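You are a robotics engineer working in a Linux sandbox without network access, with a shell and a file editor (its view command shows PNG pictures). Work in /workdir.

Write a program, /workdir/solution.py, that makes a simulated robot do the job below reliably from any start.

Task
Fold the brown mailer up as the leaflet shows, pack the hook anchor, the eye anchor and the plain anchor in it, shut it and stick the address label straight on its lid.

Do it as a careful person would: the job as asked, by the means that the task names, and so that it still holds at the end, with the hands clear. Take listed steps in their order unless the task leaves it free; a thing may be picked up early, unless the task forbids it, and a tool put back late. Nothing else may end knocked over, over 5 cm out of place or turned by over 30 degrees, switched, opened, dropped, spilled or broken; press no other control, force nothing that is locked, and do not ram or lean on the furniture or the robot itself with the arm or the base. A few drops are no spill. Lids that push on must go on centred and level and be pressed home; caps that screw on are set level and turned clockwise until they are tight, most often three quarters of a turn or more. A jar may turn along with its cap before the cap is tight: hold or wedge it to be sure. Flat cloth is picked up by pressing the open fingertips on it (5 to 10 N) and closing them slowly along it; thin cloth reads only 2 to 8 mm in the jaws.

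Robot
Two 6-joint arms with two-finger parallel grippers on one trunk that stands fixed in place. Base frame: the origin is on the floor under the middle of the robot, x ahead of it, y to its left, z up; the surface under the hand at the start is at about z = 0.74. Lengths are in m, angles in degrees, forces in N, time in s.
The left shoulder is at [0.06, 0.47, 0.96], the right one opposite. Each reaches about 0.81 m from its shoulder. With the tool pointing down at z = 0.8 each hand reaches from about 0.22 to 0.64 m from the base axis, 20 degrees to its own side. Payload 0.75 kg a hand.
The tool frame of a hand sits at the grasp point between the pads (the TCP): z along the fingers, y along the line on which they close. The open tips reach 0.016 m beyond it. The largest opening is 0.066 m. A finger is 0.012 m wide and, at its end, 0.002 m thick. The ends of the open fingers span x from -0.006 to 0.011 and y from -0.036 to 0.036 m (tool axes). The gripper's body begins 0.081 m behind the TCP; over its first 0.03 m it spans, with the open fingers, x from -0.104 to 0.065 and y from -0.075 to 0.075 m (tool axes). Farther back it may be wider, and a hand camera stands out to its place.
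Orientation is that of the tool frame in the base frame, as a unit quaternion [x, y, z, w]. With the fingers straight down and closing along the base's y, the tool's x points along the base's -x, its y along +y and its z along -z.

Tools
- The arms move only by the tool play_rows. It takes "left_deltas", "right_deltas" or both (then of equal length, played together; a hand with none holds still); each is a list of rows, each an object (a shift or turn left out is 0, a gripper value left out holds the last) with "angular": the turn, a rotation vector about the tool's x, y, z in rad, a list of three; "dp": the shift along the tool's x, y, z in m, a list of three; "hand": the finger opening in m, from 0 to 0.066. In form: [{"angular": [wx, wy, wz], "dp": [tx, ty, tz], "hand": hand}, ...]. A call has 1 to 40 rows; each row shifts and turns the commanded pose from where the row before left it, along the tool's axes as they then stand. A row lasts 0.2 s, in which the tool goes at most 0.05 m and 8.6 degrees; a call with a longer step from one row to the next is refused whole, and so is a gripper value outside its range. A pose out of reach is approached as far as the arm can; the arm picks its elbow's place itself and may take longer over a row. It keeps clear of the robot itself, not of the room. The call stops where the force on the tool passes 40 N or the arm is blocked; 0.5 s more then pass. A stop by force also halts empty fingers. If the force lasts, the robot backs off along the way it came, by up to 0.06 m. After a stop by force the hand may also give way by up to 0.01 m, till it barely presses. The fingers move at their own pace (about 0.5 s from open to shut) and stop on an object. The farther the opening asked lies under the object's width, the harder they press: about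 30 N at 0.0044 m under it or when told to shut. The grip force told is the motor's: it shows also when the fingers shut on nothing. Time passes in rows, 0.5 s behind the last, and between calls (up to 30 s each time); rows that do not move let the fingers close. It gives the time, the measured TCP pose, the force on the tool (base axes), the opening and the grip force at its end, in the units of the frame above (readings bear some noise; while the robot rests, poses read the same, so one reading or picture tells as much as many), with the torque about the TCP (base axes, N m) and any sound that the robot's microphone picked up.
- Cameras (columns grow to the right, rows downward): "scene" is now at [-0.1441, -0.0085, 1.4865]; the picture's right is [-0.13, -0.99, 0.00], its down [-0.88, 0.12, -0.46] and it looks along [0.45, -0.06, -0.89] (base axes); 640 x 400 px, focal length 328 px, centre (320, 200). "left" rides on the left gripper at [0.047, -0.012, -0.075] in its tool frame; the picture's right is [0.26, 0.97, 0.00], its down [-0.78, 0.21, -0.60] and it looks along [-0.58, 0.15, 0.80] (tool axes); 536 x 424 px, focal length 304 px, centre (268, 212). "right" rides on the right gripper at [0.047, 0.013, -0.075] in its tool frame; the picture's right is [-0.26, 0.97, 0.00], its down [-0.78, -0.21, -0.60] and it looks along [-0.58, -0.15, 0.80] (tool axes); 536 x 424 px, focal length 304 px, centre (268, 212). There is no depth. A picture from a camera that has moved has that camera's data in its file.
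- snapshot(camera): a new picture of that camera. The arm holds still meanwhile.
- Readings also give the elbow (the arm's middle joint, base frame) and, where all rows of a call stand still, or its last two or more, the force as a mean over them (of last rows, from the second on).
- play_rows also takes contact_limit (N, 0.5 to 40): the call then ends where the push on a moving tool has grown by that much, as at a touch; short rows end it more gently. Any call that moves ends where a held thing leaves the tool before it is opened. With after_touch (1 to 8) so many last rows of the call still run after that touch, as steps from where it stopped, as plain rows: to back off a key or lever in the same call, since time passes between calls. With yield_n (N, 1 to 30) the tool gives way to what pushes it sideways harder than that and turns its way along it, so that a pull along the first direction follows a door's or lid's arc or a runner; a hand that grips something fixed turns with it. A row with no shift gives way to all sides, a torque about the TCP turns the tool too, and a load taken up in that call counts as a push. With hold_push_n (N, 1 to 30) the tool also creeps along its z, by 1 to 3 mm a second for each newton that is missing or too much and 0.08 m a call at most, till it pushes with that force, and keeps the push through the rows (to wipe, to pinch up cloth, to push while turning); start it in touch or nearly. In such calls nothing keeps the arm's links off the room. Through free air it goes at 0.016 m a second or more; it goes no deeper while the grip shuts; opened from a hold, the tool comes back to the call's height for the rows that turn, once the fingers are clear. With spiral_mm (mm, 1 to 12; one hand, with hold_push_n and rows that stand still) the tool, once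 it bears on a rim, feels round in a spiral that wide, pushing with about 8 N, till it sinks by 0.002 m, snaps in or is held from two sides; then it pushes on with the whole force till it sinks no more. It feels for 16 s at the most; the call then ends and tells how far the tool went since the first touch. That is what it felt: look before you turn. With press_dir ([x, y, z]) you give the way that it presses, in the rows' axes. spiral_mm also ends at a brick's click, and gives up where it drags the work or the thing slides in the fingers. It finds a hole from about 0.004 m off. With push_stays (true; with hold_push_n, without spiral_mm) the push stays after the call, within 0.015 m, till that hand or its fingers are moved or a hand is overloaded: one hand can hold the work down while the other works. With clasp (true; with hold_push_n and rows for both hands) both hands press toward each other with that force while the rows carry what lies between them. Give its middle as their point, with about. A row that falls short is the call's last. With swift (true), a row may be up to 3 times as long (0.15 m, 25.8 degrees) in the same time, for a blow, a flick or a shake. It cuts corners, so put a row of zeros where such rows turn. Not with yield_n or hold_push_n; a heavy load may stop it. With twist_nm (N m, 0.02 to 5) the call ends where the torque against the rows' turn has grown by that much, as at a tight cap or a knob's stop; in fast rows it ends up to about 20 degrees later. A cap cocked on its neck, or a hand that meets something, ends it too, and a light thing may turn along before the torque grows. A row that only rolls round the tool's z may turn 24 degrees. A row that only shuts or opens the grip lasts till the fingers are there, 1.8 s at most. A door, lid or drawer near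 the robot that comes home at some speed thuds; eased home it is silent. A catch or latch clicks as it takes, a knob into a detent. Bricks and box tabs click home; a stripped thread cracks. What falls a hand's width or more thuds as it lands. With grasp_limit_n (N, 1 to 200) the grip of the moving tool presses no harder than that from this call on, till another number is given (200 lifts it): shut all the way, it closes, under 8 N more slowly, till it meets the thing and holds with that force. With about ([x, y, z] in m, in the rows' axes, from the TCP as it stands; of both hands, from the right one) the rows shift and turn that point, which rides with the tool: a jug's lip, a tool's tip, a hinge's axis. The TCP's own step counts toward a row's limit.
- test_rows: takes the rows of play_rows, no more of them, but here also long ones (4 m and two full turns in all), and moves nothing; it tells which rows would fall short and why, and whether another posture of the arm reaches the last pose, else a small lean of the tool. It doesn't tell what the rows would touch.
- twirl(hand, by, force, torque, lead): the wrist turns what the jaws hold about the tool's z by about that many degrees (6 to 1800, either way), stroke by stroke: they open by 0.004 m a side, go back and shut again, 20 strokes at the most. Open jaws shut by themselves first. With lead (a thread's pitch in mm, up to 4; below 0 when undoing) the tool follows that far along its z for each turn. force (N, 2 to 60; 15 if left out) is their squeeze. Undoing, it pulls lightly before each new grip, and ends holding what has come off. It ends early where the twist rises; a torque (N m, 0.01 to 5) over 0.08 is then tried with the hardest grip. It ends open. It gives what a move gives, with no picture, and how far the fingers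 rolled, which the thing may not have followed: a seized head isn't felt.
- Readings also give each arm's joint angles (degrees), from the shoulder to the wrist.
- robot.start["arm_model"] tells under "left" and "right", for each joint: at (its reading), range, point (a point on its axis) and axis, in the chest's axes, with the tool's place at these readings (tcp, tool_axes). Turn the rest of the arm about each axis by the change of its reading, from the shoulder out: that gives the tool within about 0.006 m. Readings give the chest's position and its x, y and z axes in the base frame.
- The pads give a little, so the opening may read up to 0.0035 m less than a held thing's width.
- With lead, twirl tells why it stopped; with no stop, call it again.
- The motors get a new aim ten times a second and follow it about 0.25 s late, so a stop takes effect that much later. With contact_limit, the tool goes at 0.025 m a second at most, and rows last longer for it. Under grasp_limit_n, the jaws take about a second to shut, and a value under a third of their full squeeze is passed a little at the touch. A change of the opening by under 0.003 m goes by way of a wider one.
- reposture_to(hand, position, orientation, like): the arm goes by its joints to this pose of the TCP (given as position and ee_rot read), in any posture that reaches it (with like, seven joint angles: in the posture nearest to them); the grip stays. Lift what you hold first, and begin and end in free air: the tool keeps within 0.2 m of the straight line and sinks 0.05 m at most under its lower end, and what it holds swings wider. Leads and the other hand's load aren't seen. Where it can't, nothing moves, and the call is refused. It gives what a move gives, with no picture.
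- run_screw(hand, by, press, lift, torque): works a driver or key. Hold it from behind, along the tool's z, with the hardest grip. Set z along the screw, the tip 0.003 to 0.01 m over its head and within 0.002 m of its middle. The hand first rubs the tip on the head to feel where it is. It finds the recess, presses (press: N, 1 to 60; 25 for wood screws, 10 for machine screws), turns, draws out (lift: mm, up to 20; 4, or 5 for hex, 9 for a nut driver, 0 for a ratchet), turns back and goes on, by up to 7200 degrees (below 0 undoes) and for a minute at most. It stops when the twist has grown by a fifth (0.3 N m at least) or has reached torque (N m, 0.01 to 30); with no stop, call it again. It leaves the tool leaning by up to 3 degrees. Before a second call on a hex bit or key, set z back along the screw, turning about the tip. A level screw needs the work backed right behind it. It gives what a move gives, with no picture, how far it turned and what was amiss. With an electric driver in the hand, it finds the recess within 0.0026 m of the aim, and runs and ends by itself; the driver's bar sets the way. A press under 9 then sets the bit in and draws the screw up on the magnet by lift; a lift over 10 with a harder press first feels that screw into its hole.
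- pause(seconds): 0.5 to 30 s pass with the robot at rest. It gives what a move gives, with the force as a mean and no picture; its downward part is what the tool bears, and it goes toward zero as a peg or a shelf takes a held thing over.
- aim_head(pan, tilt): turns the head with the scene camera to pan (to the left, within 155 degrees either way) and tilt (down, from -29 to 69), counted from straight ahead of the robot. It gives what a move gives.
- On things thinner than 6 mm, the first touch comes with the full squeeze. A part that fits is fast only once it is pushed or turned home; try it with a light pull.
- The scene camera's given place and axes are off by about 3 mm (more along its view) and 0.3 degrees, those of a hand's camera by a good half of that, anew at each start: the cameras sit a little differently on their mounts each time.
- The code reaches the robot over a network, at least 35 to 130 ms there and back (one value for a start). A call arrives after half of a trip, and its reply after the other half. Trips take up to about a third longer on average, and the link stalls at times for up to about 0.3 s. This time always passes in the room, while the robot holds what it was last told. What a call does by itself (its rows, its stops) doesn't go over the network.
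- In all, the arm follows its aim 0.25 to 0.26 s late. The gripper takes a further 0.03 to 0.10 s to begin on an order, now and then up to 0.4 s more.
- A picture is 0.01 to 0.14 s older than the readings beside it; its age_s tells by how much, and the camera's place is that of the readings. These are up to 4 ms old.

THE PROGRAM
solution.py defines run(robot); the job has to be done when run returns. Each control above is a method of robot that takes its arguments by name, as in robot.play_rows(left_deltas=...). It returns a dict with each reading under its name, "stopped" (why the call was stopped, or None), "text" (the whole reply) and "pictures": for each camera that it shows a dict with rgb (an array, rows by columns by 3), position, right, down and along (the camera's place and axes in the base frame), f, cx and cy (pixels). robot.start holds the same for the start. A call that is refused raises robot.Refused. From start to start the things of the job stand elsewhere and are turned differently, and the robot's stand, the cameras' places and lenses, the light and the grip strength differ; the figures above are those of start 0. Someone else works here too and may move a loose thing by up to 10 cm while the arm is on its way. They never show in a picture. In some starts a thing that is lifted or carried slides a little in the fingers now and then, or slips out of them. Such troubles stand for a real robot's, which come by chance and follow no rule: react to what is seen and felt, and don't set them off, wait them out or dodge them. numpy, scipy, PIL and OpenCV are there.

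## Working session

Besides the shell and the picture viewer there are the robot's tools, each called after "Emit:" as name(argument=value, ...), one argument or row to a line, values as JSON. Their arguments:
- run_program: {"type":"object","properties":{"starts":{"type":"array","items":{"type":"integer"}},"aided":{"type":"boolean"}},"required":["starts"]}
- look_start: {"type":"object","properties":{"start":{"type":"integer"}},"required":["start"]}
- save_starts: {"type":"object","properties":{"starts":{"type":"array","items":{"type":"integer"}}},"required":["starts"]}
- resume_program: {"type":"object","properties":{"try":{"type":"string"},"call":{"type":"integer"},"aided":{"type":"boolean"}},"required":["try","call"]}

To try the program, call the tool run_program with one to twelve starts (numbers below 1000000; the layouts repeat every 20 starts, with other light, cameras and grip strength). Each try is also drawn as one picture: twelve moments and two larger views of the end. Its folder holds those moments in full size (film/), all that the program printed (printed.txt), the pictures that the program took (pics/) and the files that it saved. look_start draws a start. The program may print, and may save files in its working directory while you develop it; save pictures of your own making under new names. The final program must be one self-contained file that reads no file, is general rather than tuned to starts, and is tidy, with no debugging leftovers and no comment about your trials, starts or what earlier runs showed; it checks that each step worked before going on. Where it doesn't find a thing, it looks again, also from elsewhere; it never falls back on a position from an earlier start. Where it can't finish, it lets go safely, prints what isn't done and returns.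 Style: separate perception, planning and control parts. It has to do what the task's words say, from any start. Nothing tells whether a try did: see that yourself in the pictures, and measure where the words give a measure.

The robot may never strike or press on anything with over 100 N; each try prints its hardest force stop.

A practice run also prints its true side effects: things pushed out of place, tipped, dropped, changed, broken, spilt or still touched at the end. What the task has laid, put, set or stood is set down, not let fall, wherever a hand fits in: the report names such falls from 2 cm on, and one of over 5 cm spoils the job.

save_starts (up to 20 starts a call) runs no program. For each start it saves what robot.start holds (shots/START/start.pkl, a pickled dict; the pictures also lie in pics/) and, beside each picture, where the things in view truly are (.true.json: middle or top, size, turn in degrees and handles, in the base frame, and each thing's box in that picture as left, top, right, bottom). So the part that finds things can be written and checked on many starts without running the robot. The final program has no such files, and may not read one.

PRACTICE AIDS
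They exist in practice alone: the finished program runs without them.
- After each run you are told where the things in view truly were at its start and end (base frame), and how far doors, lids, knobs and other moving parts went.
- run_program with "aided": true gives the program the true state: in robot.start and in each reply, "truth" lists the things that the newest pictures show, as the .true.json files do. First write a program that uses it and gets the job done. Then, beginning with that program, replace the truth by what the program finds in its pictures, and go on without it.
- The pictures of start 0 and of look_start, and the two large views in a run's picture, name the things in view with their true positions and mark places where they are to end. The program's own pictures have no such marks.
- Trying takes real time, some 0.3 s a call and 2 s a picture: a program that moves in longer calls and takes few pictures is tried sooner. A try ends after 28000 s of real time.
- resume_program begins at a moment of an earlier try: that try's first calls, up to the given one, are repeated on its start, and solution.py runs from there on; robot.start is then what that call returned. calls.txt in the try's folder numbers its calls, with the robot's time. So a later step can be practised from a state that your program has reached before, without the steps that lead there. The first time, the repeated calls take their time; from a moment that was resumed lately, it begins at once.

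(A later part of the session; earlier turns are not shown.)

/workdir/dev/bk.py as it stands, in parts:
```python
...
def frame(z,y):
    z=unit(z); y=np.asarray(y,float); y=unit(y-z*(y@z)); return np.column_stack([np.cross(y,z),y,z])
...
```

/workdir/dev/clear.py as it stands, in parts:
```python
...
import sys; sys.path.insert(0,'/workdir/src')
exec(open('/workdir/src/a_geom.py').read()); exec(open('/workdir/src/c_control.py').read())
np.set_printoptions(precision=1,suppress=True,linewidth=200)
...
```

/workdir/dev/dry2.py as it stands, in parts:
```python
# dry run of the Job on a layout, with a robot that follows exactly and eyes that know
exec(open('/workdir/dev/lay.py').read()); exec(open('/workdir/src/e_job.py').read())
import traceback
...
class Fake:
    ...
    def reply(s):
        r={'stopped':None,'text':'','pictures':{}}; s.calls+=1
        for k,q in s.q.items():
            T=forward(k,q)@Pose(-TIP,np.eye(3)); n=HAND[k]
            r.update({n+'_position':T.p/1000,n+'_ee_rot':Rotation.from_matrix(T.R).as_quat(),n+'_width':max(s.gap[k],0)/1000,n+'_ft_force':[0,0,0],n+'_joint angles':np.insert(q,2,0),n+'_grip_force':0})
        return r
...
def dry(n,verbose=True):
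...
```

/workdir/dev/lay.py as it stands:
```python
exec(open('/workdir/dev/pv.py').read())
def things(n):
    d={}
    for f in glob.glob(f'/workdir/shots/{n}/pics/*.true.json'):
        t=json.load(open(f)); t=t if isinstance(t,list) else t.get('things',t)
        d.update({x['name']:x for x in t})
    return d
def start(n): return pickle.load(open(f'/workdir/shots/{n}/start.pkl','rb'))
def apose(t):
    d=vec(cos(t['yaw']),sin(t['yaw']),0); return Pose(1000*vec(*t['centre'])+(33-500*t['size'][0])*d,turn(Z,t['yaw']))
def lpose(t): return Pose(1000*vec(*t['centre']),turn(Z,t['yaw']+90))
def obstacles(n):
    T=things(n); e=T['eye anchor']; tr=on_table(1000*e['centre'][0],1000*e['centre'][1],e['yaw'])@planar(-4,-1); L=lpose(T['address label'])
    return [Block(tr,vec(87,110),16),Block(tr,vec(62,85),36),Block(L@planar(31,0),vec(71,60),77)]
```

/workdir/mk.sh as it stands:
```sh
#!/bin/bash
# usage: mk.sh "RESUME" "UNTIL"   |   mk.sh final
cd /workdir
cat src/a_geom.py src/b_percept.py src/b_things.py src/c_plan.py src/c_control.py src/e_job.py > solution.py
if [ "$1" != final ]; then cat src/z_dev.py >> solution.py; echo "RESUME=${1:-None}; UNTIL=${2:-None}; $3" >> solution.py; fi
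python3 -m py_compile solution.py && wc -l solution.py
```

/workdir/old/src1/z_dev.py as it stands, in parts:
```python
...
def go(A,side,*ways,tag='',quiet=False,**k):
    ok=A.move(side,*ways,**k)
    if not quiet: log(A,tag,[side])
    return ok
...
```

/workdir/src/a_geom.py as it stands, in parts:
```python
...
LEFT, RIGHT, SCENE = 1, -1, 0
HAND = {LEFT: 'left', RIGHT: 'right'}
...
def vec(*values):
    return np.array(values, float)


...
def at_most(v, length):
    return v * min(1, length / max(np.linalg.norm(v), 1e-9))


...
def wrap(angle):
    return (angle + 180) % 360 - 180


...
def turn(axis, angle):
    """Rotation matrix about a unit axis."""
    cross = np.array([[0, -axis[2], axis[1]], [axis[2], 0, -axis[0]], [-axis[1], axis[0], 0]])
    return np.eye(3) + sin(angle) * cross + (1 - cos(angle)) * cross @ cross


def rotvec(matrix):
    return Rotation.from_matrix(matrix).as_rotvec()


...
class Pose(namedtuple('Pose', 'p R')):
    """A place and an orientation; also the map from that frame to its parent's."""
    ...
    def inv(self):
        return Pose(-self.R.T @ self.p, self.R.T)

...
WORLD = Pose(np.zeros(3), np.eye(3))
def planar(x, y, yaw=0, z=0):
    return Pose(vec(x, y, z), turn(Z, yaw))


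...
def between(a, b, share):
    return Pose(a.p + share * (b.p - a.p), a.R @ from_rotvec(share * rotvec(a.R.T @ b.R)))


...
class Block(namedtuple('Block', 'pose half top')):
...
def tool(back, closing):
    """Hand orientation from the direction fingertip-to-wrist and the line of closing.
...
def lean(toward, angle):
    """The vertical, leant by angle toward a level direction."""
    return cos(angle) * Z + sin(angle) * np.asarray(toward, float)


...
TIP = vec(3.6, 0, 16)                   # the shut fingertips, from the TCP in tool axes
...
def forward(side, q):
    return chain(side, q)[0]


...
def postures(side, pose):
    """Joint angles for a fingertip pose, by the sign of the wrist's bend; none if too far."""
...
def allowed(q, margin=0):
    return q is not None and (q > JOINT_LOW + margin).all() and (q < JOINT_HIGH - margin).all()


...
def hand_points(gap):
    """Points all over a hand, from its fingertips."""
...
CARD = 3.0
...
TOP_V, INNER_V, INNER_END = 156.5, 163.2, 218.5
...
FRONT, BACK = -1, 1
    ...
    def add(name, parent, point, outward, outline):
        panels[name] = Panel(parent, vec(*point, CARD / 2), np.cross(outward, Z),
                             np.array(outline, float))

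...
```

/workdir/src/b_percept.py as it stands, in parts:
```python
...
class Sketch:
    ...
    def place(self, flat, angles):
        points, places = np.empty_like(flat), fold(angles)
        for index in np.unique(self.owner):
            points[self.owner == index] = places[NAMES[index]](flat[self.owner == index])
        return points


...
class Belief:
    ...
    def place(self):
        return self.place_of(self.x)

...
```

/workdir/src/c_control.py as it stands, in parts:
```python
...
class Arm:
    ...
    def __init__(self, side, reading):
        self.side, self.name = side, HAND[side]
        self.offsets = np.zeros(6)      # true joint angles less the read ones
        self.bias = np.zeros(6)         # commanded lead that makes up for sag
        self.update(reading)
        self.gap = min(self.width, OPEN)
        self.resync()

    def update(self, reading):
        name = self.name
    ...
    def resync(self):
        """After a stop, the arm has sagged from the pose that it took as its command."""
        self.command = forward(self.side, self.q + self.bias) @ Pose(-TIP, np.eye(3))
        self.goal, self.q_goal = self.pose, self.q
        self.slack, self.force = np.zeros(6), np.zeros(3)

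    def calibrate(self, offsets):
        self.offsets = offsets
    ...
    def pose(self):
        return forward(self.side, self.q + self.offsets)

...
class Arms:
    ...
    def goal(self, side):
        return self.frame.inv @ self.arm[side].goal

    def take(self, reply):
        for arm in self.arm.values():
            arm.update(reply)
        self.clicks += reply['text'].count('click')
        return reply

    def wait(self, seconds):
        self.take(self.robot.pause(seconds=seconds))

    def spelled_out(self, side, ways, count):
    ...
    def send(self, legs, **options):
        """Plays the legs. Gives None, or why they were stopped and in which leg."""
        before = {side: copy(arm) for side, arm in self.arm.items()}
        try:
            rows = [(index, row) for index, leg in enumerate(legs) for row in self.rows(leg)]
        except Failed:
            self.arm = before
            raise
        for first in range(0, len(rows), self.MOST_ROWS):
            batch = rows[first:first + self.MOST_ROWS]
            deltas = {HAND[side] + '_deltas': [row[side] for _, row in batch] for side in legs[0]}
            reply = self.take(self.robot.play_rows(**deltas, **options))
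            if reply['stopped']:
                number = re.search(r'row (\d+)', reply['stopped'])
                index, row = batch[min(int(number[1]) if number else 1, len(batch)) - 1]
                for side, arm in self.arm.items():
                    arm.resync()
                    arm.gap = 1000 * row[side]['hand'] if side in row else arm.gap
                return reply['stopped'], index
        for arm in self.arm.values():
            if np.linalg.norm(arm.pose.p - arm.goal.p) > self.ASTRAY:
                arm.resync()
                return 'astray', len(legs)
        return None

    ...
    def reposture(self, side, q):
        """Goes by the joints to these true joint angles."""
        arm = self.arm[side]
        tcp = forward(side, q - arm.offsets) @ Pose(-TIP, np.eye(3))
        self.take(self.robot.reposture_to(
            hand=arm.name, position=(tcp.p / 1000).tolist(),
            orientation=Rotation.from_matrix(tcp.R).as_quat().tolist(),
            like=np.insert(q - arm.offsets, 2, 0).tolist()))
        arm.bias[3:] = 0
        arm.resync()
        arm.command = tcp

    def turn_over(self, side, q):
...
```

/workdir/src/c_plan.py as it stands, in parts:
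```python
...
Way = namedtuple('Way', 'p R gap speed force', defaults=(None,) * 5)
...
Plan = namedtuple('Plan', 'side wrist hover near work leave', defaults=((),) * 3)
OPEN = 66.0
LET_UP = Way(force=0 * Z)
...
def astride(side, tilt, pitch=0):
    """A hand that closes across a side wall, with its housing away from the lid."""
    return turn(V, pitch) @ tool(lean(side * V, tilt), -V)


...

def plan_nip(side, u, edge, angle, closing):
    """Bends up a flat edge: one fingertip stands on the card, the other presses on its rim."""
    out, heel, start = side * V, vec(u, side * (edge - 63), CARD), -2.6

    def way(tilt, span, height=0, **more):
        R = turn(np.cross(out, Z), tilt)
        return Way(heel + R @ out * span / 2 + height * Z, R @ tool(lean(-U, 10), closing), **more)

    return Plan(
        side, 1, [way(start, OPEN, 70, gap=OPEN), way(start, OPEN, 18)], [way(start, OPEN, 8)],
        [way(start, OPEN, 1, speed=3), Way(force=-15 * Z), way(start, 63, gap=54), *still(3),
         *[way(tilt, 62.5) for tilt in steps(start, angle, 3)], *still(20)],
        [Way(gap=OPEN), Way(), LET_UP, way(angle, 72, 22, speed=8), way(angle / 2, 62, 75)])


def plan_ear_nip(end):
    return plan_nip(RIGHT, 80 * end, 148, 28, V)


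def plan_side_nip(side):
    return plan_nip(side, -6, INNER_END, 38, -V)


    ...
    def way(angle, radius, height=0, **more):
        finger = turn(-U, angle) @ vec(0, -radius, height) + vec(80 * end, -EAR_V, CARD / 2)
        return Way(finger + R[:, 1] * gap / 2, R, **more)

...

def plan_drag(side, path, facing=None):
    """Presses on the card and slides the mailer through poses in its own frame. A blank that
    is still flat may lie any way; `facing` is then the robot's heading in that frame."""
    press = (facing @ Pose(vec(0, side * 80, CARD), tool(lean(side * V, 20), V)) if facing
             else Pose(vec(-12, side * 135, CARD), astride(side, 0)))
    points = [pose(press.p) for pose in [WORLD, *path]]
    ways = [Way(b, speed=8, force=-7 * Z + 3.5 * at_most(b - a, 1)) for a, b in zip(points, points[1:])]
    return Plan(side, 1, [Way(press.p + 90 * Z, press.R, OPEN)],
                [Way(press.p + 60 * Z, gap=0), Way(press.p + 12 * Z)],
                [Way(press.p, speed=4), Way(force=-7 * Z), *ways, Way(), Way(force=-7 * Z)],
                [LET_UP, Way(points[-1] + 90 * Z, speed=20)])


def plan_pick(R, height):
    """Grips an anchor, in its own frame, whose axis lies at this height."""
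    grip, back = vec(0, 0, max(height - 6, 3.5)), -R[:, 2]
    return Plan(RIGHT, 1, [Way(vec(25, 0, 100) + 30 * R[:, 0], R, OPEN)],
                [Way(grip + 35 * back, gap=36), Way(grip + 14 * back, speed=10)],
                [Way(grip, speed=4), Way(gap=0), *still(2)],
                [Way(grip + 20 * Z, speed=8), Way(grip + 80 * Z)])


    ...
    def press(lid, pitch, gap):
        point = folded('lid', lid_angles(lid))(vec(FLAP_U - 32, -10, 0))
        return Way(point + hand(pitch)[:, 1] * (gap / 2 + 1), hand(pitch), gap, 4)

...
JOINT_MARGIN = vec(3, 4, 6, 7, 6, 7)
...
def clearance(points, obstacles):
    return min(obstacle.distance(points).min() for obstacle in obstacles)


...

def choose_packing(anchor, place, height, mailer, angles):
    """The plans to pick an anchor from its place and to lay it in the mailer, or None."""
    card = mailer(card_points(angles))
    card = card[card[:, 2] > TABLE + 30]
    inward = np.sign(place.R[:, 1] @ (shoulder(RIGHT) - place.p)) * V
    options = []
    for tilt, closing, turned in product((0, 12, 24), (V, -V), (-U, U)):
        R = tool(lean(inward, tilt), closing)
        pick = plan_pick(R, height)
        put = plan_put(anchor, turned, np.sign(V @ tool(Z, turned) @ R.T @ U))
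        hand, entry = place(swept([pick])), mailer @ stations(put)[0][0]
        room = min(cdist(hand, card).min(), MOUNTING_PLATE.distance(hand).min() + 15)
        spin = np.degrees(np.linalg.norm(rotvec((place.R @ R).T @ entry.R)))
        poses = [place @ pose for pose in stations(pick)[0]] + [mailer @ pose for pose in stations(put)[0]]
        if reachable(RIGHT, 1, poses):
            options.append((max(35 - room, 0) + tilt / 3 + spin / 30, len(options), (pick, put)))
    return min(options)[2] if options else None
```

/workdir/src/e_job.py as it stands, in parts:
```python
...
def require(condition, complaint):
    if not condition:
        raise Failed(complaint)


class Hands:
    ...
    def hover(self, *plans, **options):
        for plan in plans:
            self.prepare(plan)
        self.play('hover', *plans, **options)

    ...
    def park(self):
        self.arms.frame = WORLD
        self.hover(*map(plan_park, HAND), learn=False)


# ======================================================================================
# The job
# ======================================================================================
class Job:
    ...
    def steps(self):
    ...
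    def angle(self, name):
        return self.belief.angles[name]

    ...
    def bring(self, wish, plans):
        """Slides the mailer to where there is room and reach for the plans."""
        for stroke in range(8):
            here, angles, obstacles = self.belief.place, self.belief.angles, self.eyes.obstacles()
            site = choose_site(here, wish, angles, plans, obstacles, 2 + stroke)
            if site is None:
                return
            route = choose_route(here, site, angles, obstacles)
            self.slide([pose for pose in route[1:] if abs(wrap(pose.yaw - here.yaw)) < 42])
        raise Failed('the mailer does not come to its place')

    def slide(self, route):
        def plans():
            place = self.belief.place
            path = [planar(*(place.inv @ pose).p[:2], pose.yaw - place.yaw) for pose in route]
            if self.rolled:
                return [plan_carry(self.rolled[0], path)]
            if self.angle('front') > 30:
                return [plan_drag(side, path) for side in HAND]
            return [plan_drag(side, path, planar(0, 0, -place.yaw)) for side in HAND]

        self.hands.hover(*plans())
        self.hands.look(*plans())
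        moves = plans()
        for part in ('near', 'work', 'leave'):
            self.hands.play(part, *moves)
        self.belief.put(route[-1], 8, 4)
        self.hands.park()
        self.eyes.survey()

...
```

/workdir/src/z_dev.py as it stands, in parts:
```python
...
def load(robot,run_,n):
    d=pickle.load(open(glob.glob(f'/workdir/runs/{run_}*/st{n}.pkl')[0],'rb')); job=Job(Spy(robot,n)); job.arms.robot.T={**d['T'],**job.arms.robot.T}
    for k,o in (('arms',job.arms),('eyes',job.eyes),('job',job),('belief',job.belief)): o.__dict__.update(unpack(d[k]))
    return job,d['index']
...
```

```bash
cd /workdir; ls runs/055_start10 runs/055_start10/pics | head -80; cat dev/mont.py 2>/dev/null || cat mont.py
```

```text
runs/055_start10:
calls.txt
film
film.png
pics
printed.txt
solution.py
st0.pkl
st12.pkl
st72.pkl
v11.pkl
v12.pkl
v14.pkl
v16.pkl
v17.pkl
v23.pkl
v25.pkl
v26.pkl
v3.pkl
v31.pkl
v33.pkl
v34.pkl
v39.pkl
v41.pkl
v42.pkl
v47.pkl
v49.pkl
v5.pkl
v50.pkl
v56.pkl
v6.pkl
v65.pkl
v67.pkl
v68.pkl
v8.pkl
v9.pkl

runs/055_start10/pics:
000_left.json
000_left.png
000_right.json
000_right.png
000_scene.json
000_scene.png
003_scene.json
003_scene.png
006_left.json
006_left.png
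007_right.json
007_right.png
010_left.json
010_left.png
011_right.json
011_right.png
013_left.json
013_left.png
014_right.json
014_right.png
017_scene.json
017_scene.png
020_left.json
020_left.png
021_right.json
021_right.png
029_scene.json
029_scene.png
032_left.json
032_left.png
033_right.json
033_right.png
040_scene.json
040_scene.png
043_left.json
043_left.png
044_right.json
044_right.png
051_scene.json
051_scene.png
054_left.json
054_left.png
import sys
from PIL import Image
def mont(files,out,cols=2,scale=1.0,crop=None):
    ims=[Image.open(f).convert('RGB') for f in files]
    if crop: ims=[i.crop(crop) for i in ims]
    ims=[i.resize((int(i.width*scale),int(i.height*scale)),Image.LANCZOS) for i in ims]
    w=max(i.width for i in ims);h=max(i.height for i in ims)
    rows=(len(ims)+cols-1)//cols
    M=Image.new('RGB',(w*cols,h*rows))
    for k,i in enumerate(ims): M.paste(i,((k%cols)*w,(k//cols)*h))
    M.save(out)
if __name__=='__main__':
    mont(sys.argv[4:],sys.argv[1],int(sys.argv[2]),float(sys.argv[3]))
```

```bash
cd /workdir; python3 $(ls dev/mont.py mont.py 2>/dev/null | head -1) v/a.png 2 1 $(ls runs/055_start10/pics/*scene.png | sed -n '3,8p')
```

```text
(no output)
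```

View /workdir/v/a.png

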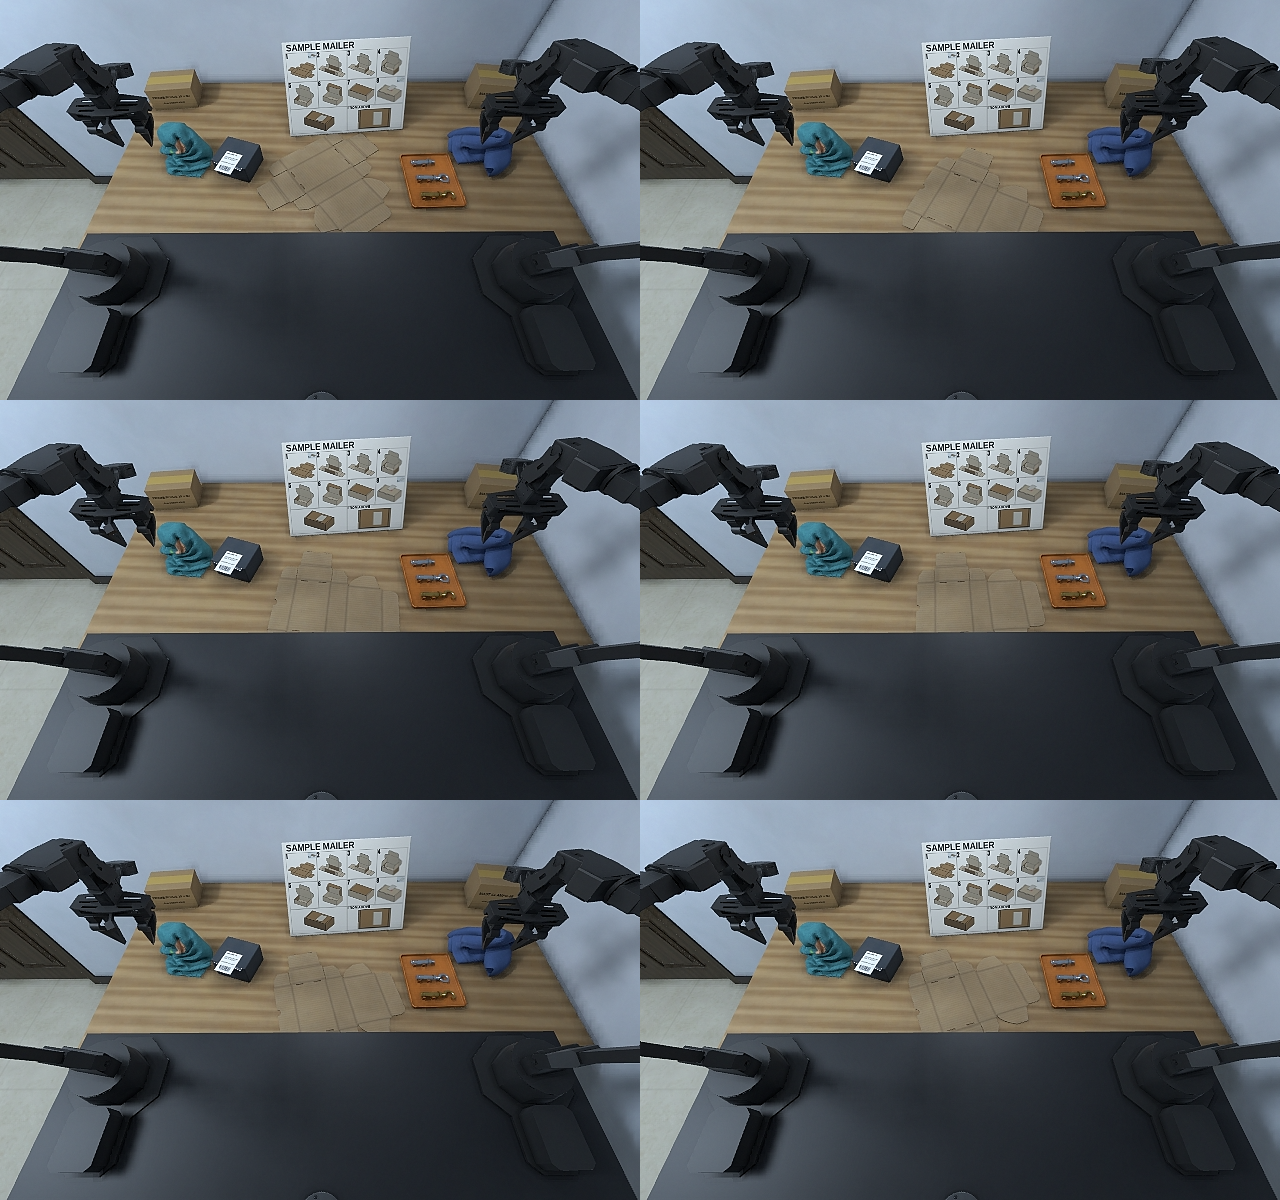

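```bash
cd /workdir; cat src/a_geom.py > solution.py; cat >> solution.py <<'EOF'

def run(robot):
    st=robot.start
    for side in (RIGHT,LEFT):
      name=HAND[side]
      cur=Pose(1000*vec(*st[name+'_position']),Rotation.from_quat(st[name+'_ee_rot']).as_matrix())
      def rows(poses):
        out=[];last=cur
        for p in poses:
            p=p@Pose(-TIP,np.eye(3)); s=last.inv@p; out.append({'dp':(s.p/1000).tolist(),'angular':rotvec(s.R).tolist()}); last=p
        return out
      cases=[('cam',tool(Z,V)),('cam10',tool(lean(-U,10),V)),('cam-10',tool(lean(U,10),V)),('cam out20',tool(lean(side*V,20),V)),('side',tool(Z,side*U)),('side out30',tool(lean(side*V,30),side*U)),('hous',turn(Z,-side*170)@tool(Z,V)),('hous b',turn(Z,side*170)@tool(Z,V)),('hous10',turn(V,-10)@turn(Z,side*170)@tool(Z,V))]
      for nm,R in cases if side==RIGHT else cases[:1]:
        for y,z in ((100,743),(100,760),(100,790),(100,820),(300,743)):
          if nm not in('cam','side','hous b') and (y,z)!=(100,743): continue
          y=side*y
          mid=Pose(vec(380,side*200,900),between(cur,Pose(cur.p,R),0.5).R)
          try:
            r=robot.test_rows(**{name+'_deltas':rows([mid,Pose(vec(380,y,z),R),Pose(vec(170,y,z),R)])})
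            print(name,nm,y,z,r['text'][:330].replace('\n',' | '))
          except robot.Refused as e: print(nm,'refused',e)
EOF
```

```text
(no output)
```

Emit:
run_program(
  starts=[19],
  aided=true,
)

```text
start 19: the program ran to its end; ended at 2 s after 26 calls; force stops 0; side effects: none; picture: runs/056_start19/film.png
truly, at the start (base frame, m): brown mailer middle [0.255, -0.074, 0.741], turned -95.0 degrees; hook anchor middle [0.346, -0.319, 0.755], turned -90.0 degrees; brown mailer inside top [0.259, -0.074, 0.743], turned -95.0 degrees; eye anchor middle [0.411, -0.319, 0.755], turned -90.0 degrees; plain anchor middle [0.477, -0.3, 0.756], turned -90.0 degrees; address label middle [0.43, 0.26, 0.815], turned -91.0 degrees; brown mailer left back ear middle [0.349, 0.038, 0.741], turned to 0.0 degrees (shut 90.0, open 0.0); brown mailer left outer wall middle [0.266, 0.053, 0.741], turned to -0.0 degrees (shut 90.0, open 0.0); brown mailer left wall top middle [0.269, 0.086, 0.741], turned to 0.0 degrees (shut 90.0, open 0.0); brown mailer left lid wing middle [0.434, 0.019, 0.741], turned to 0.0 degrees (shut 90.0, open 0.0); brown mailer left inner wall middle [0.272, 0.117, 0.741], turned to 0.0 degrees (shut 90.0, open 0.0); brown mailer back wall middle [0.34, -0.081, 0.741], turned to -0.0 degrees (shut 90.0, open 0.0); brown mailer lid middle [0.424, -0.089, 0.741], turned to -0.0 degrees (shut 90.0, open 0.0); brown mailer tuck flap middle [0.503, -0.096, 0.741], turned to -0.0 degrees (shut 90.0, open 0.0); label feeder middle [0.473, 0.26, 0.777], turned -91.0 degrees; orange sample tray middle [0.41, -0.315, 0.748], turned -90.0 degrees
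truly, at the end (base frame, m): brown mailer middle [0.255, -0.074, 0.741], turned -95.0 degrees; hook anchor middle [0.346, -0.319, 0.755], turned -90.0 degrees; brown mailer inside top [0.259, -0.074, 0.743], turned -95.0 degrees; eye anchor middle [0.411, -0.319, 0.755], turned -90.0 degrees; plain anchor middle [0.477, -0.3, 0.756], turned -90.0 degrees; address label middle [0.43, 0.26, 0.815], turned -91.0 degrees; brown mailer left back ear middle [0.349, 0.038, 0.741], turned to 0.0 degrees (shut 90.0, open 0.0); brown mailer left outer wall middle [0.266, 0.053, 0.741], turned to -0.0 degrees (shut 90.0, open 0.0); brown mailer left wall top middle [0.269, 0.086, 0.741], turned to 0.0 degrees (shut 90.0, open 0.0); brown mailer left lid wing middle [0.434, 0.019, 0.741], turned to 0.0 degrees (shut 90.0, open 0.0); brown mailer left inner wall middle [0.272, 0.117, 0.741], turned to 0.0 degrees (shut 90.0, open 0.0); brown mailer back wall middle [0.34, -0.081, 0.741], turned to -0.0 degrees (shut 90.0, open 0.0); brown mailer lid middle [0.424, -0.089, 0.741], turned to -0.0 degrees (shut 90.0, open 0.0); brown mailer tuck flap middle [0.503, -0.096, 0.741], turned to -0.0 degrees (shut 90.0, open 0.0); label feeder middle [0.473, 0.26, 0.777], turned -91.0 degrees; orange sample tray middle [0.41, -0.315, 0.748], turned -90.0 degrees
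truly, parts that move: brown mailer left back ear turns from 90 (shut) to 0 (open) degrees: 0 at the start, 0 to 0 on the way, 0 at the end; brown mailer left outer wall turns from 90 (shut) to 0 (open) degrees: -0 at the start, -0 to -0 on the way, -0 at the end; brown mailer left wall top turns from 90 (shut) to 0 (open) degrees: 0 at the start, 0 to 0 on the way, 0 at the end; brown mailer left lid wing turns from 90 (shut) to 0 (open) degrees: 0 at the start, 0 to 0 on the way, 0 at the end; brown mailer left inner wall turns from 90 (shut) to 0 (open) degrees: 0 at the start, 0 to 0 on the way, 0 at the end; brown mailer back wall turns from 90 (shut) to 0 (open) degrees: -0 at the start, -0 to -0 on the way, -0 at the end; brown mailer lid turns from 90 (shut) to 0 (open) degrees: -0 at the start, -0 to -0 on the way, -0 at the end; brown mailer tuck flap turns from 90 (shut) to 0 (open) degrees: -0 at the start, -0 to -0 on the way, -0 at the end
s; no clear posture reaches the last pose from here)
right side out30 -100 743 right hand would fall short: row 3 (row 3: the arm would meet the robot's body; short by 0.079 m and 0.0 degrees; no clear posture reaches the last pose from here)
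right hous -100 743 right hand would fall short: row 3 (row 3: the arm would meet the robot's body; short by 0.044 m and 0.0 degrees; no clear posture reaches the last pose from here)
right hous b -100 743 right hand would fall short: row 2, 3 (row 2: joint 6 at its end (1 is at the shoulder); short by 0.086 m and 39.0 degrees; no clear posture reaches the last pose from here)
right hous b -100 760 right hand would fall short: row 2, 3 (row 2: joint 6 at its end (1 is at the shoulder); short by 0.08 m and 39.0 degrees; no clear posture reaches the last pose from here)
right hous b -100 790 right hand would fall short: row 2, 3 (row 2: joint 6 at its end (1 is at the shoulder); short by 0.07 m and 39.0 degrees; no clear posture reaches the last pose from here)
right hous b -100 820 right hand would fall short: row 2, 3 (row 2: joint 6 at its end (1 is at the shoulder); short by 0.061 m and 39.0 degrees; no clear posture reaches the last pose from here)
right hous b -300 743 right hand would fall short: row 2, 3 (row 2: joint 6 at its end (1 is at the shoulder); short by 0.054 m and 25.0 degrees; no clear posture reaches the last pose from here)
right hous10 -100 743 right hand would fall short: row 2, 3 (row 2: joint 6 at its end (1 is at the shoulder); short by 0.095 m and 43.0 degrees; no clear posture reaches the last pose from here)
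left cam 100 743 left hand would fall short: row 3 (row 3: the arm would meet the robot's body; short by 0.029 m and 0.0 degrees; no clear posture reaches the last pose from here)
left cam 100 760 left hand would fall short: row 3 (row 3: the arm would meet the robot's body; short by 0.03 m and 0.0 degrees; no clear posture reaches the last pose from here)
left cam 100 790 left hand would fall short: row 3 (row 3: the arm would meet the robot's body; short by 0.018 m and 0.0 degrees; no clear posture reaches the last pose from here)
left cam 100 820 left hand would fall short: row 3 (row 3: the arm would meet the robot's body; short by 0.012 m and 0.0 degrees; no clear posture reaches the last pose from here)
left cam 300 743 left hand would fall short: row 3 (row 3: the arm would meet the robot's body; short by 0.059 m and 0.0 degrees; no clear posture reaches the last pose from here)
```

```bash
cd /workdir; sed -e 's/hand would fall short//; s/; no clear posture.*//' runs/056_start19/printed.txt; cat start0/../runs/056_start19/calls.txt | head -3; python3 - <<'EOF'
import pickle,glob
for f in sorted(glob.glob('/workdir/shots/*/start.pkl'))[:20]:
    s=pickle.load(open(f,'rb')); print(f.split('/')[-2], s['chest position'], end='; ')
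EOF
```

```text
right cam -100 743 right : row 3 (row 3: the arm would meet the robot's body; short by 0.056 m and 0.0 degrees
right cam -100 760 right : row 3 (row 3: the arm would meet the robot's body; short by 0.028 m and 0.0 degrees
right cam -100 790 right : row 3 (row 3: the arm would meet the robot's body; short by 0.017 m and 0.0 degrees
right cam -100 820 right : row 3 (row 3: the arm would meet the robot's body; short by 0.012 m and 0.0 degrees
right cam -300 743 right : row 3 (row 3: the arm would meet the robot's body; short by 0.058 m and 0.0 degrees
right cam10 -100 743 right : row 3 (row 3: the arm would meet the robot's body; short by 0.081 m and 0.0 degrees
right cam-10 -100 743 right : row 3 (row 3: the arm would meet the robot's body; short by 0.016 m and 0.0 degrees
right cam out20 -100 743 right : row 3 (row 3: the arm would meet the robot's body; short by 0.058 m and 0.0 degrees
right side -100 743 right : row 3 (row 3: the arm would meet the robot's body; short by 0.063 m and 0.0 degrees
right side -100 760 right : row 3 (row 3: the arm would meet the robot's body; short by 0.063 m and 0.0 degrees
right side -100 790 right : row 3 (row 3: the arm would meet the robot's body; short by 0.055 m and 0.0 degrees
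right side -100 820 right : row 3 (row 3: the arm would meet the robot's body; short by 0.041 m and 0.0 degrees
right side -300 743 right : row 3 (row 3: the arm would meet the robot's body; short by 0.076 m and 0.0 degrees
right side out30 -100 743 right : row 3 (row 3: the arm would meet the robot's body; short by 0.079 m and 0.0 degrees
right hous -100 743 right : row 3 (row 3: the arm would meet the robot's body; short by 0.044 m and 0.0 degrees
right hous b -100 743 right : row 2, 3 (row 2: joint 6 at its end (1 is at the shoulder); short by 0.086 m and 39.0 degrees
right hous b -100 760 right : row 2, 3 (row 2: joint 6 at its end (1 is at the shoulder); short by 0.08 m and 39.0 degrees
right hous b -100 790 right : row 2, 3 (row 2: joint 6 at its end (1 is at the shoulder); short by 0.07 m and 39.0 degrees
right hous b -100 820 right : row 2, 3 (row 2: joint 6 at its end (1 is at the shoulder); short by 0.061 m and 39.0 degrees
right hous b -300 743 right : row 2, 3 (row 2: joint 6 at its end (1 is at the shoulder); short by 0.054 m and 25.0 degrees
right hous10 -100 743 right : row 2, 3 (row 2: joint 6 at its end (1 is at the shoulder); short by 0.095 m and 43.0 degrees
left cam 100 743 left : row 3 (row 3: the arm would meet the robot's body; short by 0.029 m and 0.0 degrees
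left cam 100 760 left : row 3 (row 3: the arm would meet the robot's body; short by 0.03 m and 0.0 degrees
left cam 100 790 left : row 3 (row 3: the arm would meet the robot's body; short by 0.018 m and 0.0 degrees
left cam 100 820 left : row 3 (row 3: the arm would meet the robot's body; short by 0.012 m and 0.0 degrees
left cam 300 743 left : row 3 (row 3: the arm would meet the robot's body; short by 0.059 m and 0.0 degrees
1 0.1 s test_rows
2 0.2 s test_rows
3 0.2 s test_rows
0 [0.0, 0.0002, 0.96]; 1 [-0.0001, -0.0001, 0.9601]; 10 [0.0002, -0.0, 0.96]; 11 [-0.0001, -0.0001, 0.9602]; 12 [-0.0, 0.0001, 0.96]; 13 [-0.0001, -0.0001, 0.9601]; 14 [0.0, -0.0001, 0.96]; 15 [0.0001, 0.0002, 0.9601]; 16 [0.0001, 0.0001, 0.96]; 17 [-0.0, 0.0, 0.9599]; 18 [-0.0001, -0.0, 0.96]; 19 [-0.0001, 0.0, 0.9601]; 2 [0.0, -0.0001, 0.96]; 3 [-0.0001, -0.0001, 0.96]; 4 [-0.0002, 0.0001, 0.96]; 5 [-0.0, -0.0001, 0.96]; 6 [-0.0003, -0.0001, 0.9599]; 7 [-0.0, -0.0001, 0.9601]; 8 [0.0001, -0.0002, 0.9602]; 9 [-0.0, -0.0, 0.9601]; 
```

```bash
cd /workdir; cat dev/dry2.py; python3 - <<'EOF'
import re
p='/workdir/src/c_plan.py'; s=open(p).read()
s=s.replace('''def plan_nip(side, u, edge, angle, closing):''','''def plan_nip(side, u, edge, angle, closing, tilt):''')
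s=s.replace('''    def way(tilt, span, height=0, **more):
        R = turn(np.cross(out, Z), tilt)
        return Way(heel + R @ out * span / 2 + height * Z, R @ tool(lean(-U, 10), closing), **more)
''','''    def way(bend, span, height=0, **more):
        R = turn(np.cross(out, Z), bend)
        return Way(heel + R @ out * span / 2 + height * Z, R @ tool(lean(-U, tilt), closing), **more)
''')
s=s.replace("*[way(tilt, 62.5) for tilt in steps(start, angle, 3)]","*[way(bend, 62.5) for bend in steps(start, angle, 3)]")
s=s.replace("return plan_nip(RIGHT, 80 * end, 148, 28, V)","return plan_nip(RIGHT, 80 * end, 148, 28, V, 10 if end == BACK else 0)")
s=s.replace("return plan_nip(side, -6, INNER_END, 38, -V)","return plan_nip(side, -6, INNER_END, 38, -V, 10)")
old=s[s.index("def plan_drag("):s.index("def plan_pick(")]
new='''def plan_drag(side, press, path):
    """Presses on the card at a pose and slides the mailer through poses in its own frame."""
    points = [pose(press.p) for pose in [WORLD, *path]]
    ways = [Way(b, speed=8, force=-7 * Z + 3.5 * at_most(b - a, 1)) for a, b in zip(points, points[1:])]
    return Plan(side, 1, [Way(press.p + 90 * Z, press.R, OPEN)],
                [Way(press.p + 60 * Z, gap=0), Way(press.p + 12 * Z)],
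                [Way(press.p, speed=4), Way(force=-7 * Z), *ways, Way(), Way(force=-7 * Z)],
                [LET_UP, Way(points[-1] + 90 * Z, speed=20)])


'''
s=s.replace(old,new)
old="def choose_packing("
new='''def choose_presses(route, obstacles):
    """Where the hands press the flat blank to drag it, and how much of a route they can go."""
    spots = [vec(u, side * v, CARD) for side in HAND for u, v in (
        (0, 135), (0, 190), (-82, 120), (82, 120), (-85, 40), (85, 40), (170, 40), (175, 110))]
    upright, hand = tool(Z, V), hand_points(0)

    def fine(side, p):
        return (275 < p[0] < 520 and clearance(Pose(p, upright)(hand), obstacles) > 0
                and allowed(postures(side, Pose(p, upright)).get(1), JOINT_MARGIN))

    tracks = [np.array([pose(spot) for pose in route]) for spot in spots]
    fines = {side: np.array([[fine(side, p) for p in track] for track in tracks]) for side in HAND}
    options = []
    for a, b in product(range(len(spots)), repeat=2):
        good = fines[LEFT][a] & fines[RIGHT][b] & ((tracks[a] - tracks[b])[:, 1] > 185)
        count, span = np.cumprod(good).sum(), np.linalg.norm(spots[a] - spots[b])
        if span > 230:
            options.append((count, -abs(span - 280), a, b))
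    count, _, a, b = max(options)
    R = route[0].R.T @ upright
    return {LEFT: Pose(spots[a], R), RIGHT: Pose(spots[b], R)}, route[:count]


def choose_packing('''
s=s.replace(old,new,1)
open(p,'w').write(s)

p='/workdir/src/e_job.py'; s=open(p).read()
s=s.replace('''            self.slide([pose for pose in route[1:] if abs(wrap(pose.yaw - here.yaw)) < 42])
''','''            if self.angle('front') < 30:
                presses, route = choose_presses(route, obstacles)
            else:
                presses = {side: Pose(vec(-12, side * 135, CARD), astride(side, 0)) for side in HAND}
            require(len(route) > 1, 'the mailer is out of reach')
            self.slide(route[1:], presses)
''')
s=s.replace("def slide(self, route):","def slide(self, route, presses):")
s=s.replace('''            if self.angle('front') > 30:
                return [plan_drag(side, path) for side in HAND]
            return [plan_drag(side, path, planar(0, 0, -place.yaw)) for side in HAND]
''','''            return [plan_drag(side, press, path) for side, press in presses.items()]
''')
s=s.replace('''        self.hover(*map(plan_park, HAND), learn=False)
''','''        self.hover(*map(plan_park, HAND), learn=False)
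        for side, arm in self.arms.arm.items():
            if arm.unsure:
                self.arms.reposture(side, arm.q_goal + arm.offsets)
''')
open(p,'w').write(s)

p='/workdir/src/c_control.py'; s=open(p).read()
s=s.replace('''        self.gap = min(self.width, OPEN)
        self.resync()
''','''        self.gap = min(self.width, OPEN)
        self.resync()
        self.unsure = False             # whether its command is only guessed
''')
s=s.replace('''        self.slack, self.force = np.zeros(6), np.zeros(3)

''','''        self.slack, self.force, self.unsure = np.zeros(6), np.zeros(3), True

    def fell_short(self):
        """The robot has moved the command by an untold amount: guesses it from the pose."""
        lead = forward(self.side, self.q_goal).p - self.read(TIP)
        self.command = Pose(self.command.p - lead, self.command.R)
        self.unsure = True

''',1)
s=s.replace('''        arm.bias[3:] = 0
        arm.resync()
        arm.command = tcp
''','''        arm.bias = np.clip(arm.bias, -1, 1) * [1, 1, 1, 0, 0, 0]
        arm.resync()
        arm.command, arm.unsure = tcp, False
''')
s=s.replace('''        for arm in self.arm.values():
            if np.linalg.norm(arm.pose.p - arm.goal.p) > self.ASTRAY:
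''','''            for arm in self.arm.values():
                if f'{arm.name} hand out of reach' in reply['text']:
                    short.add(arm)
        for arm in short:
            arm.fell_short()
        for arm in self.arm.values():
            if np.linalg.norm(arm.pose.p - arm.goal.p) > self.ASTRAY:
''')
s=s.replace('''        for first in range(0, len(rows), self.MOST_ROWS):''','''        short = set()
        for first in range(0, len(rows), self.MOST_ROWS):''')
open(p,'w').write(s)
EOF
./mk.sh None None
```

```text
# dry run of the Job on a layout, with a robot that follows exactly and eyes that know
exec(open('/workdir/dev/lay.py').read()); exec(open('/workdir/src/e_job.py').read())
import traceback
src=open('/workdir/dev/clear.py').read(); exec(src[src.index('def poly_pts'):src.index('Q0=')])
PTS={n:p[::2] for n,p in PTS.items()}
GP={}
def gp(g):
    g=int(g/6)*6+3
    if g not in GP: GP[g]=gpts(g)[::2]
    return GP[g]
class Fake:
    class Refused(Exception): pass
    def __init__(s,n):
        s.start=start(n); s.t=0; s.calls=0; s.pics=0; s.q={k:np.delete(s.start[HAND[k]+'_joint angles'],2) for k in HAND}; s.gap={k:66 for k in HAND}; s.worst={}; s.job=None; s.O=obstacles(n); s.width={}; s.rep=0
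        s.start=s.reply()
    def reply(s):
        r={'stopped':None,'text':'','pictures':{}}; s.calls+=1
        for k,q in s.q.items():
            T=forward(k,q)@Pose(-TIP,np.eye(3)); n=HAND[k]
            r.update({n+'_position':T.p/1000,n+'_ee_rot':Rotation.from_matrix(T.R).as_quat(),n+'_width':max(s.gap[k],0)/1000,n+'_ft_force':[0,0,0],n+'_joint angles':np.insert(q,2,0),n+'_grip_force':0})
        return r
    def check(s,side,kind=''):
        st=[f for f in traceback.extract_stack() if f.filename=='<string>']
        fr=sys._getframe(); part=None; names=[]
        while fr:
            if fr.f_code.co_name=='play' and 'part' in fr.f_locals: part=fr.f_locals['part']
            if fr.f_code.co_name in dir(Job)+['park','prepare'] and not fr.f_code.co_name.startswith('_'): names.append(f'{fr.f_code.co_name}:{fr.f_lineno}')
            fr=fr.f_back
        where=f'{s.step}|{"<".join(n for n in names if not n.startswith("attempt"))}|{part or kind}|{HAND[side]}'
        q=s.q[side]; T=forward(side,q); g=s.gap[side]; P=gp(g); W=T(P); far=P[:,2]<-30; B=s.job.belief
        m=dict(table=W[far,2].min()-TABLE,plate=MOUNTING_PLATE.distance(W).min(),joint=min((q-JOINT_LOW).min(),(JOINT_HIGH-q).min())+3,q5=abs(q[4]) if kind!='repost' else 99)
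        if 'pack' not in s.step: m['tray']=clearance(W,s.O[:2])
        else: m['tray']=clearance(W[far],s.O[:2])
        m['feeder']=clearance(W if 'stick' not in s.step else W[far],s.O[2:])
        o=forward(-side,s.q[-side])
        if np.linalg.norm(o.p-T.p)<400: m['other']=min(d.min() for d in gdist(T.inv(o(gp(s.gap[-side]))),g).values())-5
        if part in(None,'hover','near') or 'pack' in s.step:
            F=fold(B.angles); L=T.inv@B.place
            if np.linalg.norm(L.p)<480:
              for n in PANELS:
                D=gdist((L@F[n])(PTS[n]),g,0); k=min(D,key=lambda k:D[k].min()); d=D[k].min()-1.5
                m['card '+nm(n)+' '+k]=d+(7 if part in('near','work') and k=='finger' else 0)
        for k,v in m.items():
            if v<8 and v<s.worst.get((where,k),(99,))[0]: s.worst[where,k]=(v,B.place.inv(T.p).round(),q.round())
    def pause(s,seconds): s.t+=seconds; return s.reply()
    def reposture_to(s,hand,like,**k):
        side=1 if hand=='left' else -1; s.t+=4; a=s.q[side]; b=np.delete(like,2); s.rep+=1
        A,B_=forward(side,a)(-TIP),forward(side,b)(-TIP)
        for x in np.linspace(0,1,16):
            s.q[side]=a+x*(b-a); s.check(side,'repost'); p=forward(side,s.q[side])(-TIP); d=np.linalg.norm(np.linspace(A,B_,20)-p,axis=1).min()
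            if 200-d<s.worst.get((s.step,'dev'),(20,))[0]: s.worst[s.step,'dev']=(200-d,a.round(),b.round())
        return s.reply()
    def play_rows(s,**k): s.t+=0.7+0.2*len(k.get('left_deltas') or k.get('right_deltas')); return s.reply()
    def snapshot(s,camera): return s.reply()
    def aim_head(s,**k): return s.reply()
def dry(n,verbose=True):
    F=Fake(n); T=things(n); job=Job(F); F.job=job; E=job.eyes; B=job.belief; B.put(tbox(T.values()),0,0)
    row0=Arm.row_to
    def row_to(self,goal,gap,force):
        r=row0(self,goal,gap,force); F.q[self.side]=self.q_goal; F.gap[self.side]=gap; F.check(self.side); return r
    Arm.row_to=row_to
    def look(side): F.pics+=1; job.arms.frame=B.place
    def survey():
        F.pics+=1; job.arms.frame=B.place; E.tray=F.O[0]; E.feeder=lpose(T['address label'])
    E.look=look; E.survey=survey; E.view=lambda side:None
    E.anchor=lambda a:(lambda p:planar(*p.p[:2],p.yaw,TABLE+16))(apose(T[a.name+' anchor']))
    G=globals(); G['find_anchor']=lambda v,a,p,r,*k:(1,p); G['find_feeder']=lambda v,p,*a:p; G['find_label']=lambda v,p,*a:p[0]
    job.hands.holds=lambda *a:True
    sites=[]
    for name,step in job.steps():
        if B.angles['back']>50 and 'label' not in name: B.angles['back']=84
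        F.step=name; t=F.t; p=B.place
        try: job.hands.park(); survey(); step()
        except Failed as e: print(n,'FAILED',name,e,[f'{f.name}:{f.lineno}' for f in traceback.extract_tb(e.__traceback__)][1:]); break
        if np.linalg.norm(p.p-B.place.p)>1: sites.append(f'{name[:12]}({B.place.p[0]:.0f},{B.place.p[1]:.0f},{B.place.yaw:.0f})')
    Arm.row_to=row0
    print(n,'time',round(F.t),'calls',F.calls,'pics',F.pics,'repostures',F.rep,*sites,flush=True)
    return F
if __name__=='__main__':
    lim=float(sys.argv[1])
    for n in map(int,sys.argv[2:]):
        F=dry(n)
        for (w,k),v in F.worst.items():
            if v[0]<lim: print('   ',k,round(v[0]),w,v[1],v[2] if k in('joint','q5','dev') else '')
2161 solution.py
```

```bash
cd /workdir; cat > dev/drag.py <<'EOF'
exec(open('/workdir/dev/dry2.py').read().split("if __name__")[0])
_s=Job.steps; Job.steps=lambda s:_s(s)[:2]
_sl=Job.slide
def slide(s,route,presses):
    print('   ',[(p.p[:2].round().tolist()) for p in presses.values()],len(route),route[-1].p[:2].round(),round(route[-1].yaw)); _sl(s,route,presses)
Job.slide=slide
for n in map(int,sys.argv[1:]):
    F=dry(n)
    for (w,k),v in F.worst.items():
        if v[0]<3 and 'slide' in w: print('   ',k,round(v[0]),w,v[1])
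EOF
export OMP_NUM_THREADS=1; (timeout 500 python3 dev/drag.py 10 0 1 2 3 4 5 6 7 8 > /tmp/a.txt 2>&1 &) ; timeout 500 python3 dev/drag.py 9 11 12 13 14 15 16 17 18 19 > /tmp/b.txt 2>&1; sleep 5; cat /tmp/a.txt /tmp/b.txt | cut -c1-170
```

```text
    [[-82.0, -120.0], [82.0, 120.0]] 9 [310.  13.] -133
    [[-85.0, -40.0], [82.0, 120.0]] 7 [304.  25.] -99
    [[-82.0, 120.0], [170.0, 40.0]] 12 [297.  15.] -35
    [[0.0, 135.0], [82.0, -120.0]] 7 [340.   3.] 5
10 time 136 calls 44 pics 26 repostures 0 raise the fr(340,3,5)
    [[0.0, 135.0], [82.0, -120.0]] 6 [340.  15.] 5
0 time 83 calls 28 pics 17 repostures 0 raise the fr(340,15,5)
    [[175.0, 110.0], [82.0, -120.0]] 5 [340.   3.] 10
1 time 84 calls 28 pics 17 repostures 0 raise the fr(340,3,10)
    [[0.0, 135.0], [82.0, -120.0]] 5 [340.  15.] 5
2 time 85 calls 28 pics 17 repostures 0 raise the fr(340,15,5)
3 FAILED gauge the arms the left arm is stuck ['park:158', 'hover:124', 'prepare:119', 'require:86']
3 time 0 calls 1 pics 0 repostures 0
4 FAILED gauge the arms the left arm is stuck ['park:158', 'hover:124', 'prepare:119', 'require:86']
4 time 0 calls 1 pics 0 repostures 0
    [[0.0, 135.0], [0.0, -135.0]] 4 [340.   3.] 5
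5 time 84 calls 28 pics 17 repostures 0 raise the fr(340,3,5)
    [[170.0, 40.0], [0.0, -190.0]] 2 [328.  15.] 10
6 time 82 calls 28 pics 17 repostures 0 raise the fr(328,15,10)
    [[0.0, 135.0], [0.0, -135.0]] 6 [340.  15.] 5
7 time 82 calls 28 pics 17 repostures 0 raise the fr(340,15,5)
    [[0.0, 135.0], [0.0, -135.0]] 2 [340.  15.] 5
8 time 82 calls 28 pics 17 repostures 0 raise the fr(340,15,5)
    [[0.0, 135.0], [0.0, -135.0]] 3 [340.  15.] 5
9 time 82 calls 28 pics 17 repostures 0 raise the fr(340,15,5)
    [[0.0, 135.0], [0.0, -135.0]] 2 [340.  15.] 5
11 time 81 calls 28 pics 17 repostures 0 raise the fr(340,15,5)
    [[0.0, 135.0], [0.0, -135.0]] 2 [340.  15.] 5
12 time 81 calls 28 pics 17 repostures 0 raise the fr(340,15,5)
    [[0.0, 135.0], [0.0, -135.0]] 7 [340.  15.] 5
13 time 83 calls 28 pics 17 repostures 0 raise the fr(340,15,5)
    [[82.0, 120.0], [0.0, -135.0]] 4 [340.  15.] 5
14 time 84 calls 28 pics 17 repostures 0 raise the fr(340,15,5)
    [[0.0, 135.0], [0.0, -135.0]] 3 [328.  15.] 15
15 time 83 calls 28 pics 17 repostures 0 raise the fr(328,15,15)
    [[170.0, 40.0], [0.0, -190.0]] 1 [328.  27.] 10
16 time 82 calls 28 pics 17 repostures 0 raise the fr(328,27,10)
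    [[82.0, 120.0], [0.0, -135.0]] 6 [328.  15.] 10
17 time 84 calls 28 pics 17 repostures 0 raise the fr(328,15,10)
    [[0.0, 135.0], [0.0, -135.0]] 2 [340.  15.] 5
18 time 81 calls 28 pics 17 repostures 0 raise the fr(340,15,5)
    [[82.0, 120.0], [82.0, -120.0]] 9 [328.  27.] 5
19 time 86 calls 28 pics 17 repostures 0 raise the fr(328,27,5)
```

```bash
cd /workdir; python3 - <<'EOF'
import pickle,glob,numpy as np
for f in sorted(glob.glob('/workdir/shots/*/start.pkl'),key=lambda f:int(f.split('/')[-2])):
    s=pickle.load(open(f,'rb')); print(f.split('/')[-2], np.round(np.array(s['left_position'])*1000), np.round(s['left_joint angles']), np.round(np.array(s['right_position'])*1000), np.round(s['right_joint angles']))
EOF
```

```text
0 [ 284.   56. 1039.] [62. 24.  0. 60.  0. 97. 61.] [ 373. -316. 1076.] [26. -1.  0. 88.  0. 94. 26.]
1 [ 352.   34. 1019.] [ 56.  40.   0.  38.   0. 104.  56.] [ 355. -446. 1010.] [  5. -10.   0. 111.   0.  80.   5.]
2 [ 288.   28. 1062.] [ 63.  33.   0.  41.   0. 107.  62.] [ 355. -274. 1013.] [34.  0.  0. 99.  0. 82. 33.]
3 [ 353.   10. 1010.] [ 57.  50.   0.  21.   0. 111.  57.] [ 445. -365. 1047.] [15.  8.  0. 82.  0. 91. 15.]
4 [ 352.   23. 1027.] [ 57.  45.   0.  26.   0. 110.  56.] [ 419. -398. 1051.] [11.  2.  0. 89.  0. 90. 11.]
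5 [288. -17. 995.] [ 65.  43.   0.  36.   0. 102.  64.] [ 297. -393. 1022.] [ 18. -20.   0. 117.  -0.  83.  18.]
6 [ 276.   86. 1077.] [ 61.  18.   0.  62.   0. 101.  60.] [ 366. -256.  985.] [35.  5.  0. 98.  0. 78. 35.]
7 [343.  85. 990.] [54. 25.  0. 67.  0. 88. 53.] [ 323. -266. 1070.] [38. -4.  0. 93.  0. 92. 38.]
8 [ 348.   54. 1018.] [55. 33.  0. 49.  0. 99. 55.] [ 399. -272. 1061.] [30.  7.  0. 81.  0. 93. 30.]
9 [342.  90. 988.] [54. 25.  0. 69.  0. 88. 53.] [ 396. -254. 1055.] [33.  9.  0. 80.  0. 93. 32.]
10 [ 286.   46. 1057.] [ 62.  27.   0.  52.   0. 102.  62.] [ 441. -398. 1025.] [11.  6.  0. 89.  0. 86. 11.]
11 [347.  60. 973.] [55. 31.  0. 62.  0. 89. 55.] [ 367. -197.  970.] [42. 13.  0. 91.  0. 78. 41.]
12 [ 351.   41. 1022.] [ 56.  37.   0.  41.   0. 103.  56.] [ 320. -270. 1078.] [38. -5.  0. 93.  0. 94. 38.]
13 [340.  94. 969.] [53. 24.  0. 74.  0. 84. 53.] [ 414. -375. 1031.] [15.  2.  0. 93.  0. 86. 15.]
14 [352.  27. 985.] [57. 40.  0. 44.  0. 98. 56.] [ 410. -359.  974.] [ 18.   4.   0. 101.   0.  75.  17.]
15 [ 289.   16. 1043.] [ 63.  35.   0.  40.   0. 106.  63.] [ 383. -378. 1001.] [ 16.  -3.   0. 104.   0.  79.  16.]
16 [345.  71. 968.] [54. 29.  0. 66.  0. 86. 54.] [ 436. -280. 1008.] [27. 13.  0. 82. -0. 86. 26.]
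17 [ 288.   12. 1039.] [ 64.  36.   0.  40.   0. 105.  63.] [ 313. -314.  995.] [ 32. -10.   0. 113.   0.  77.  31.]
18 [ 342.   87. 1017.] [54. 25.  0. 63.  0. 93. 53.] [ 356. -290. 1070.] [31. -2.  0. 90.  0. 93. 31.]
19 [349.  49. 971.] [56. 34.  0. 58.  0. 90. 55.] [ 381. -316. 1069.] [26.  0.  0. 88.  0. 93. 25.]
```

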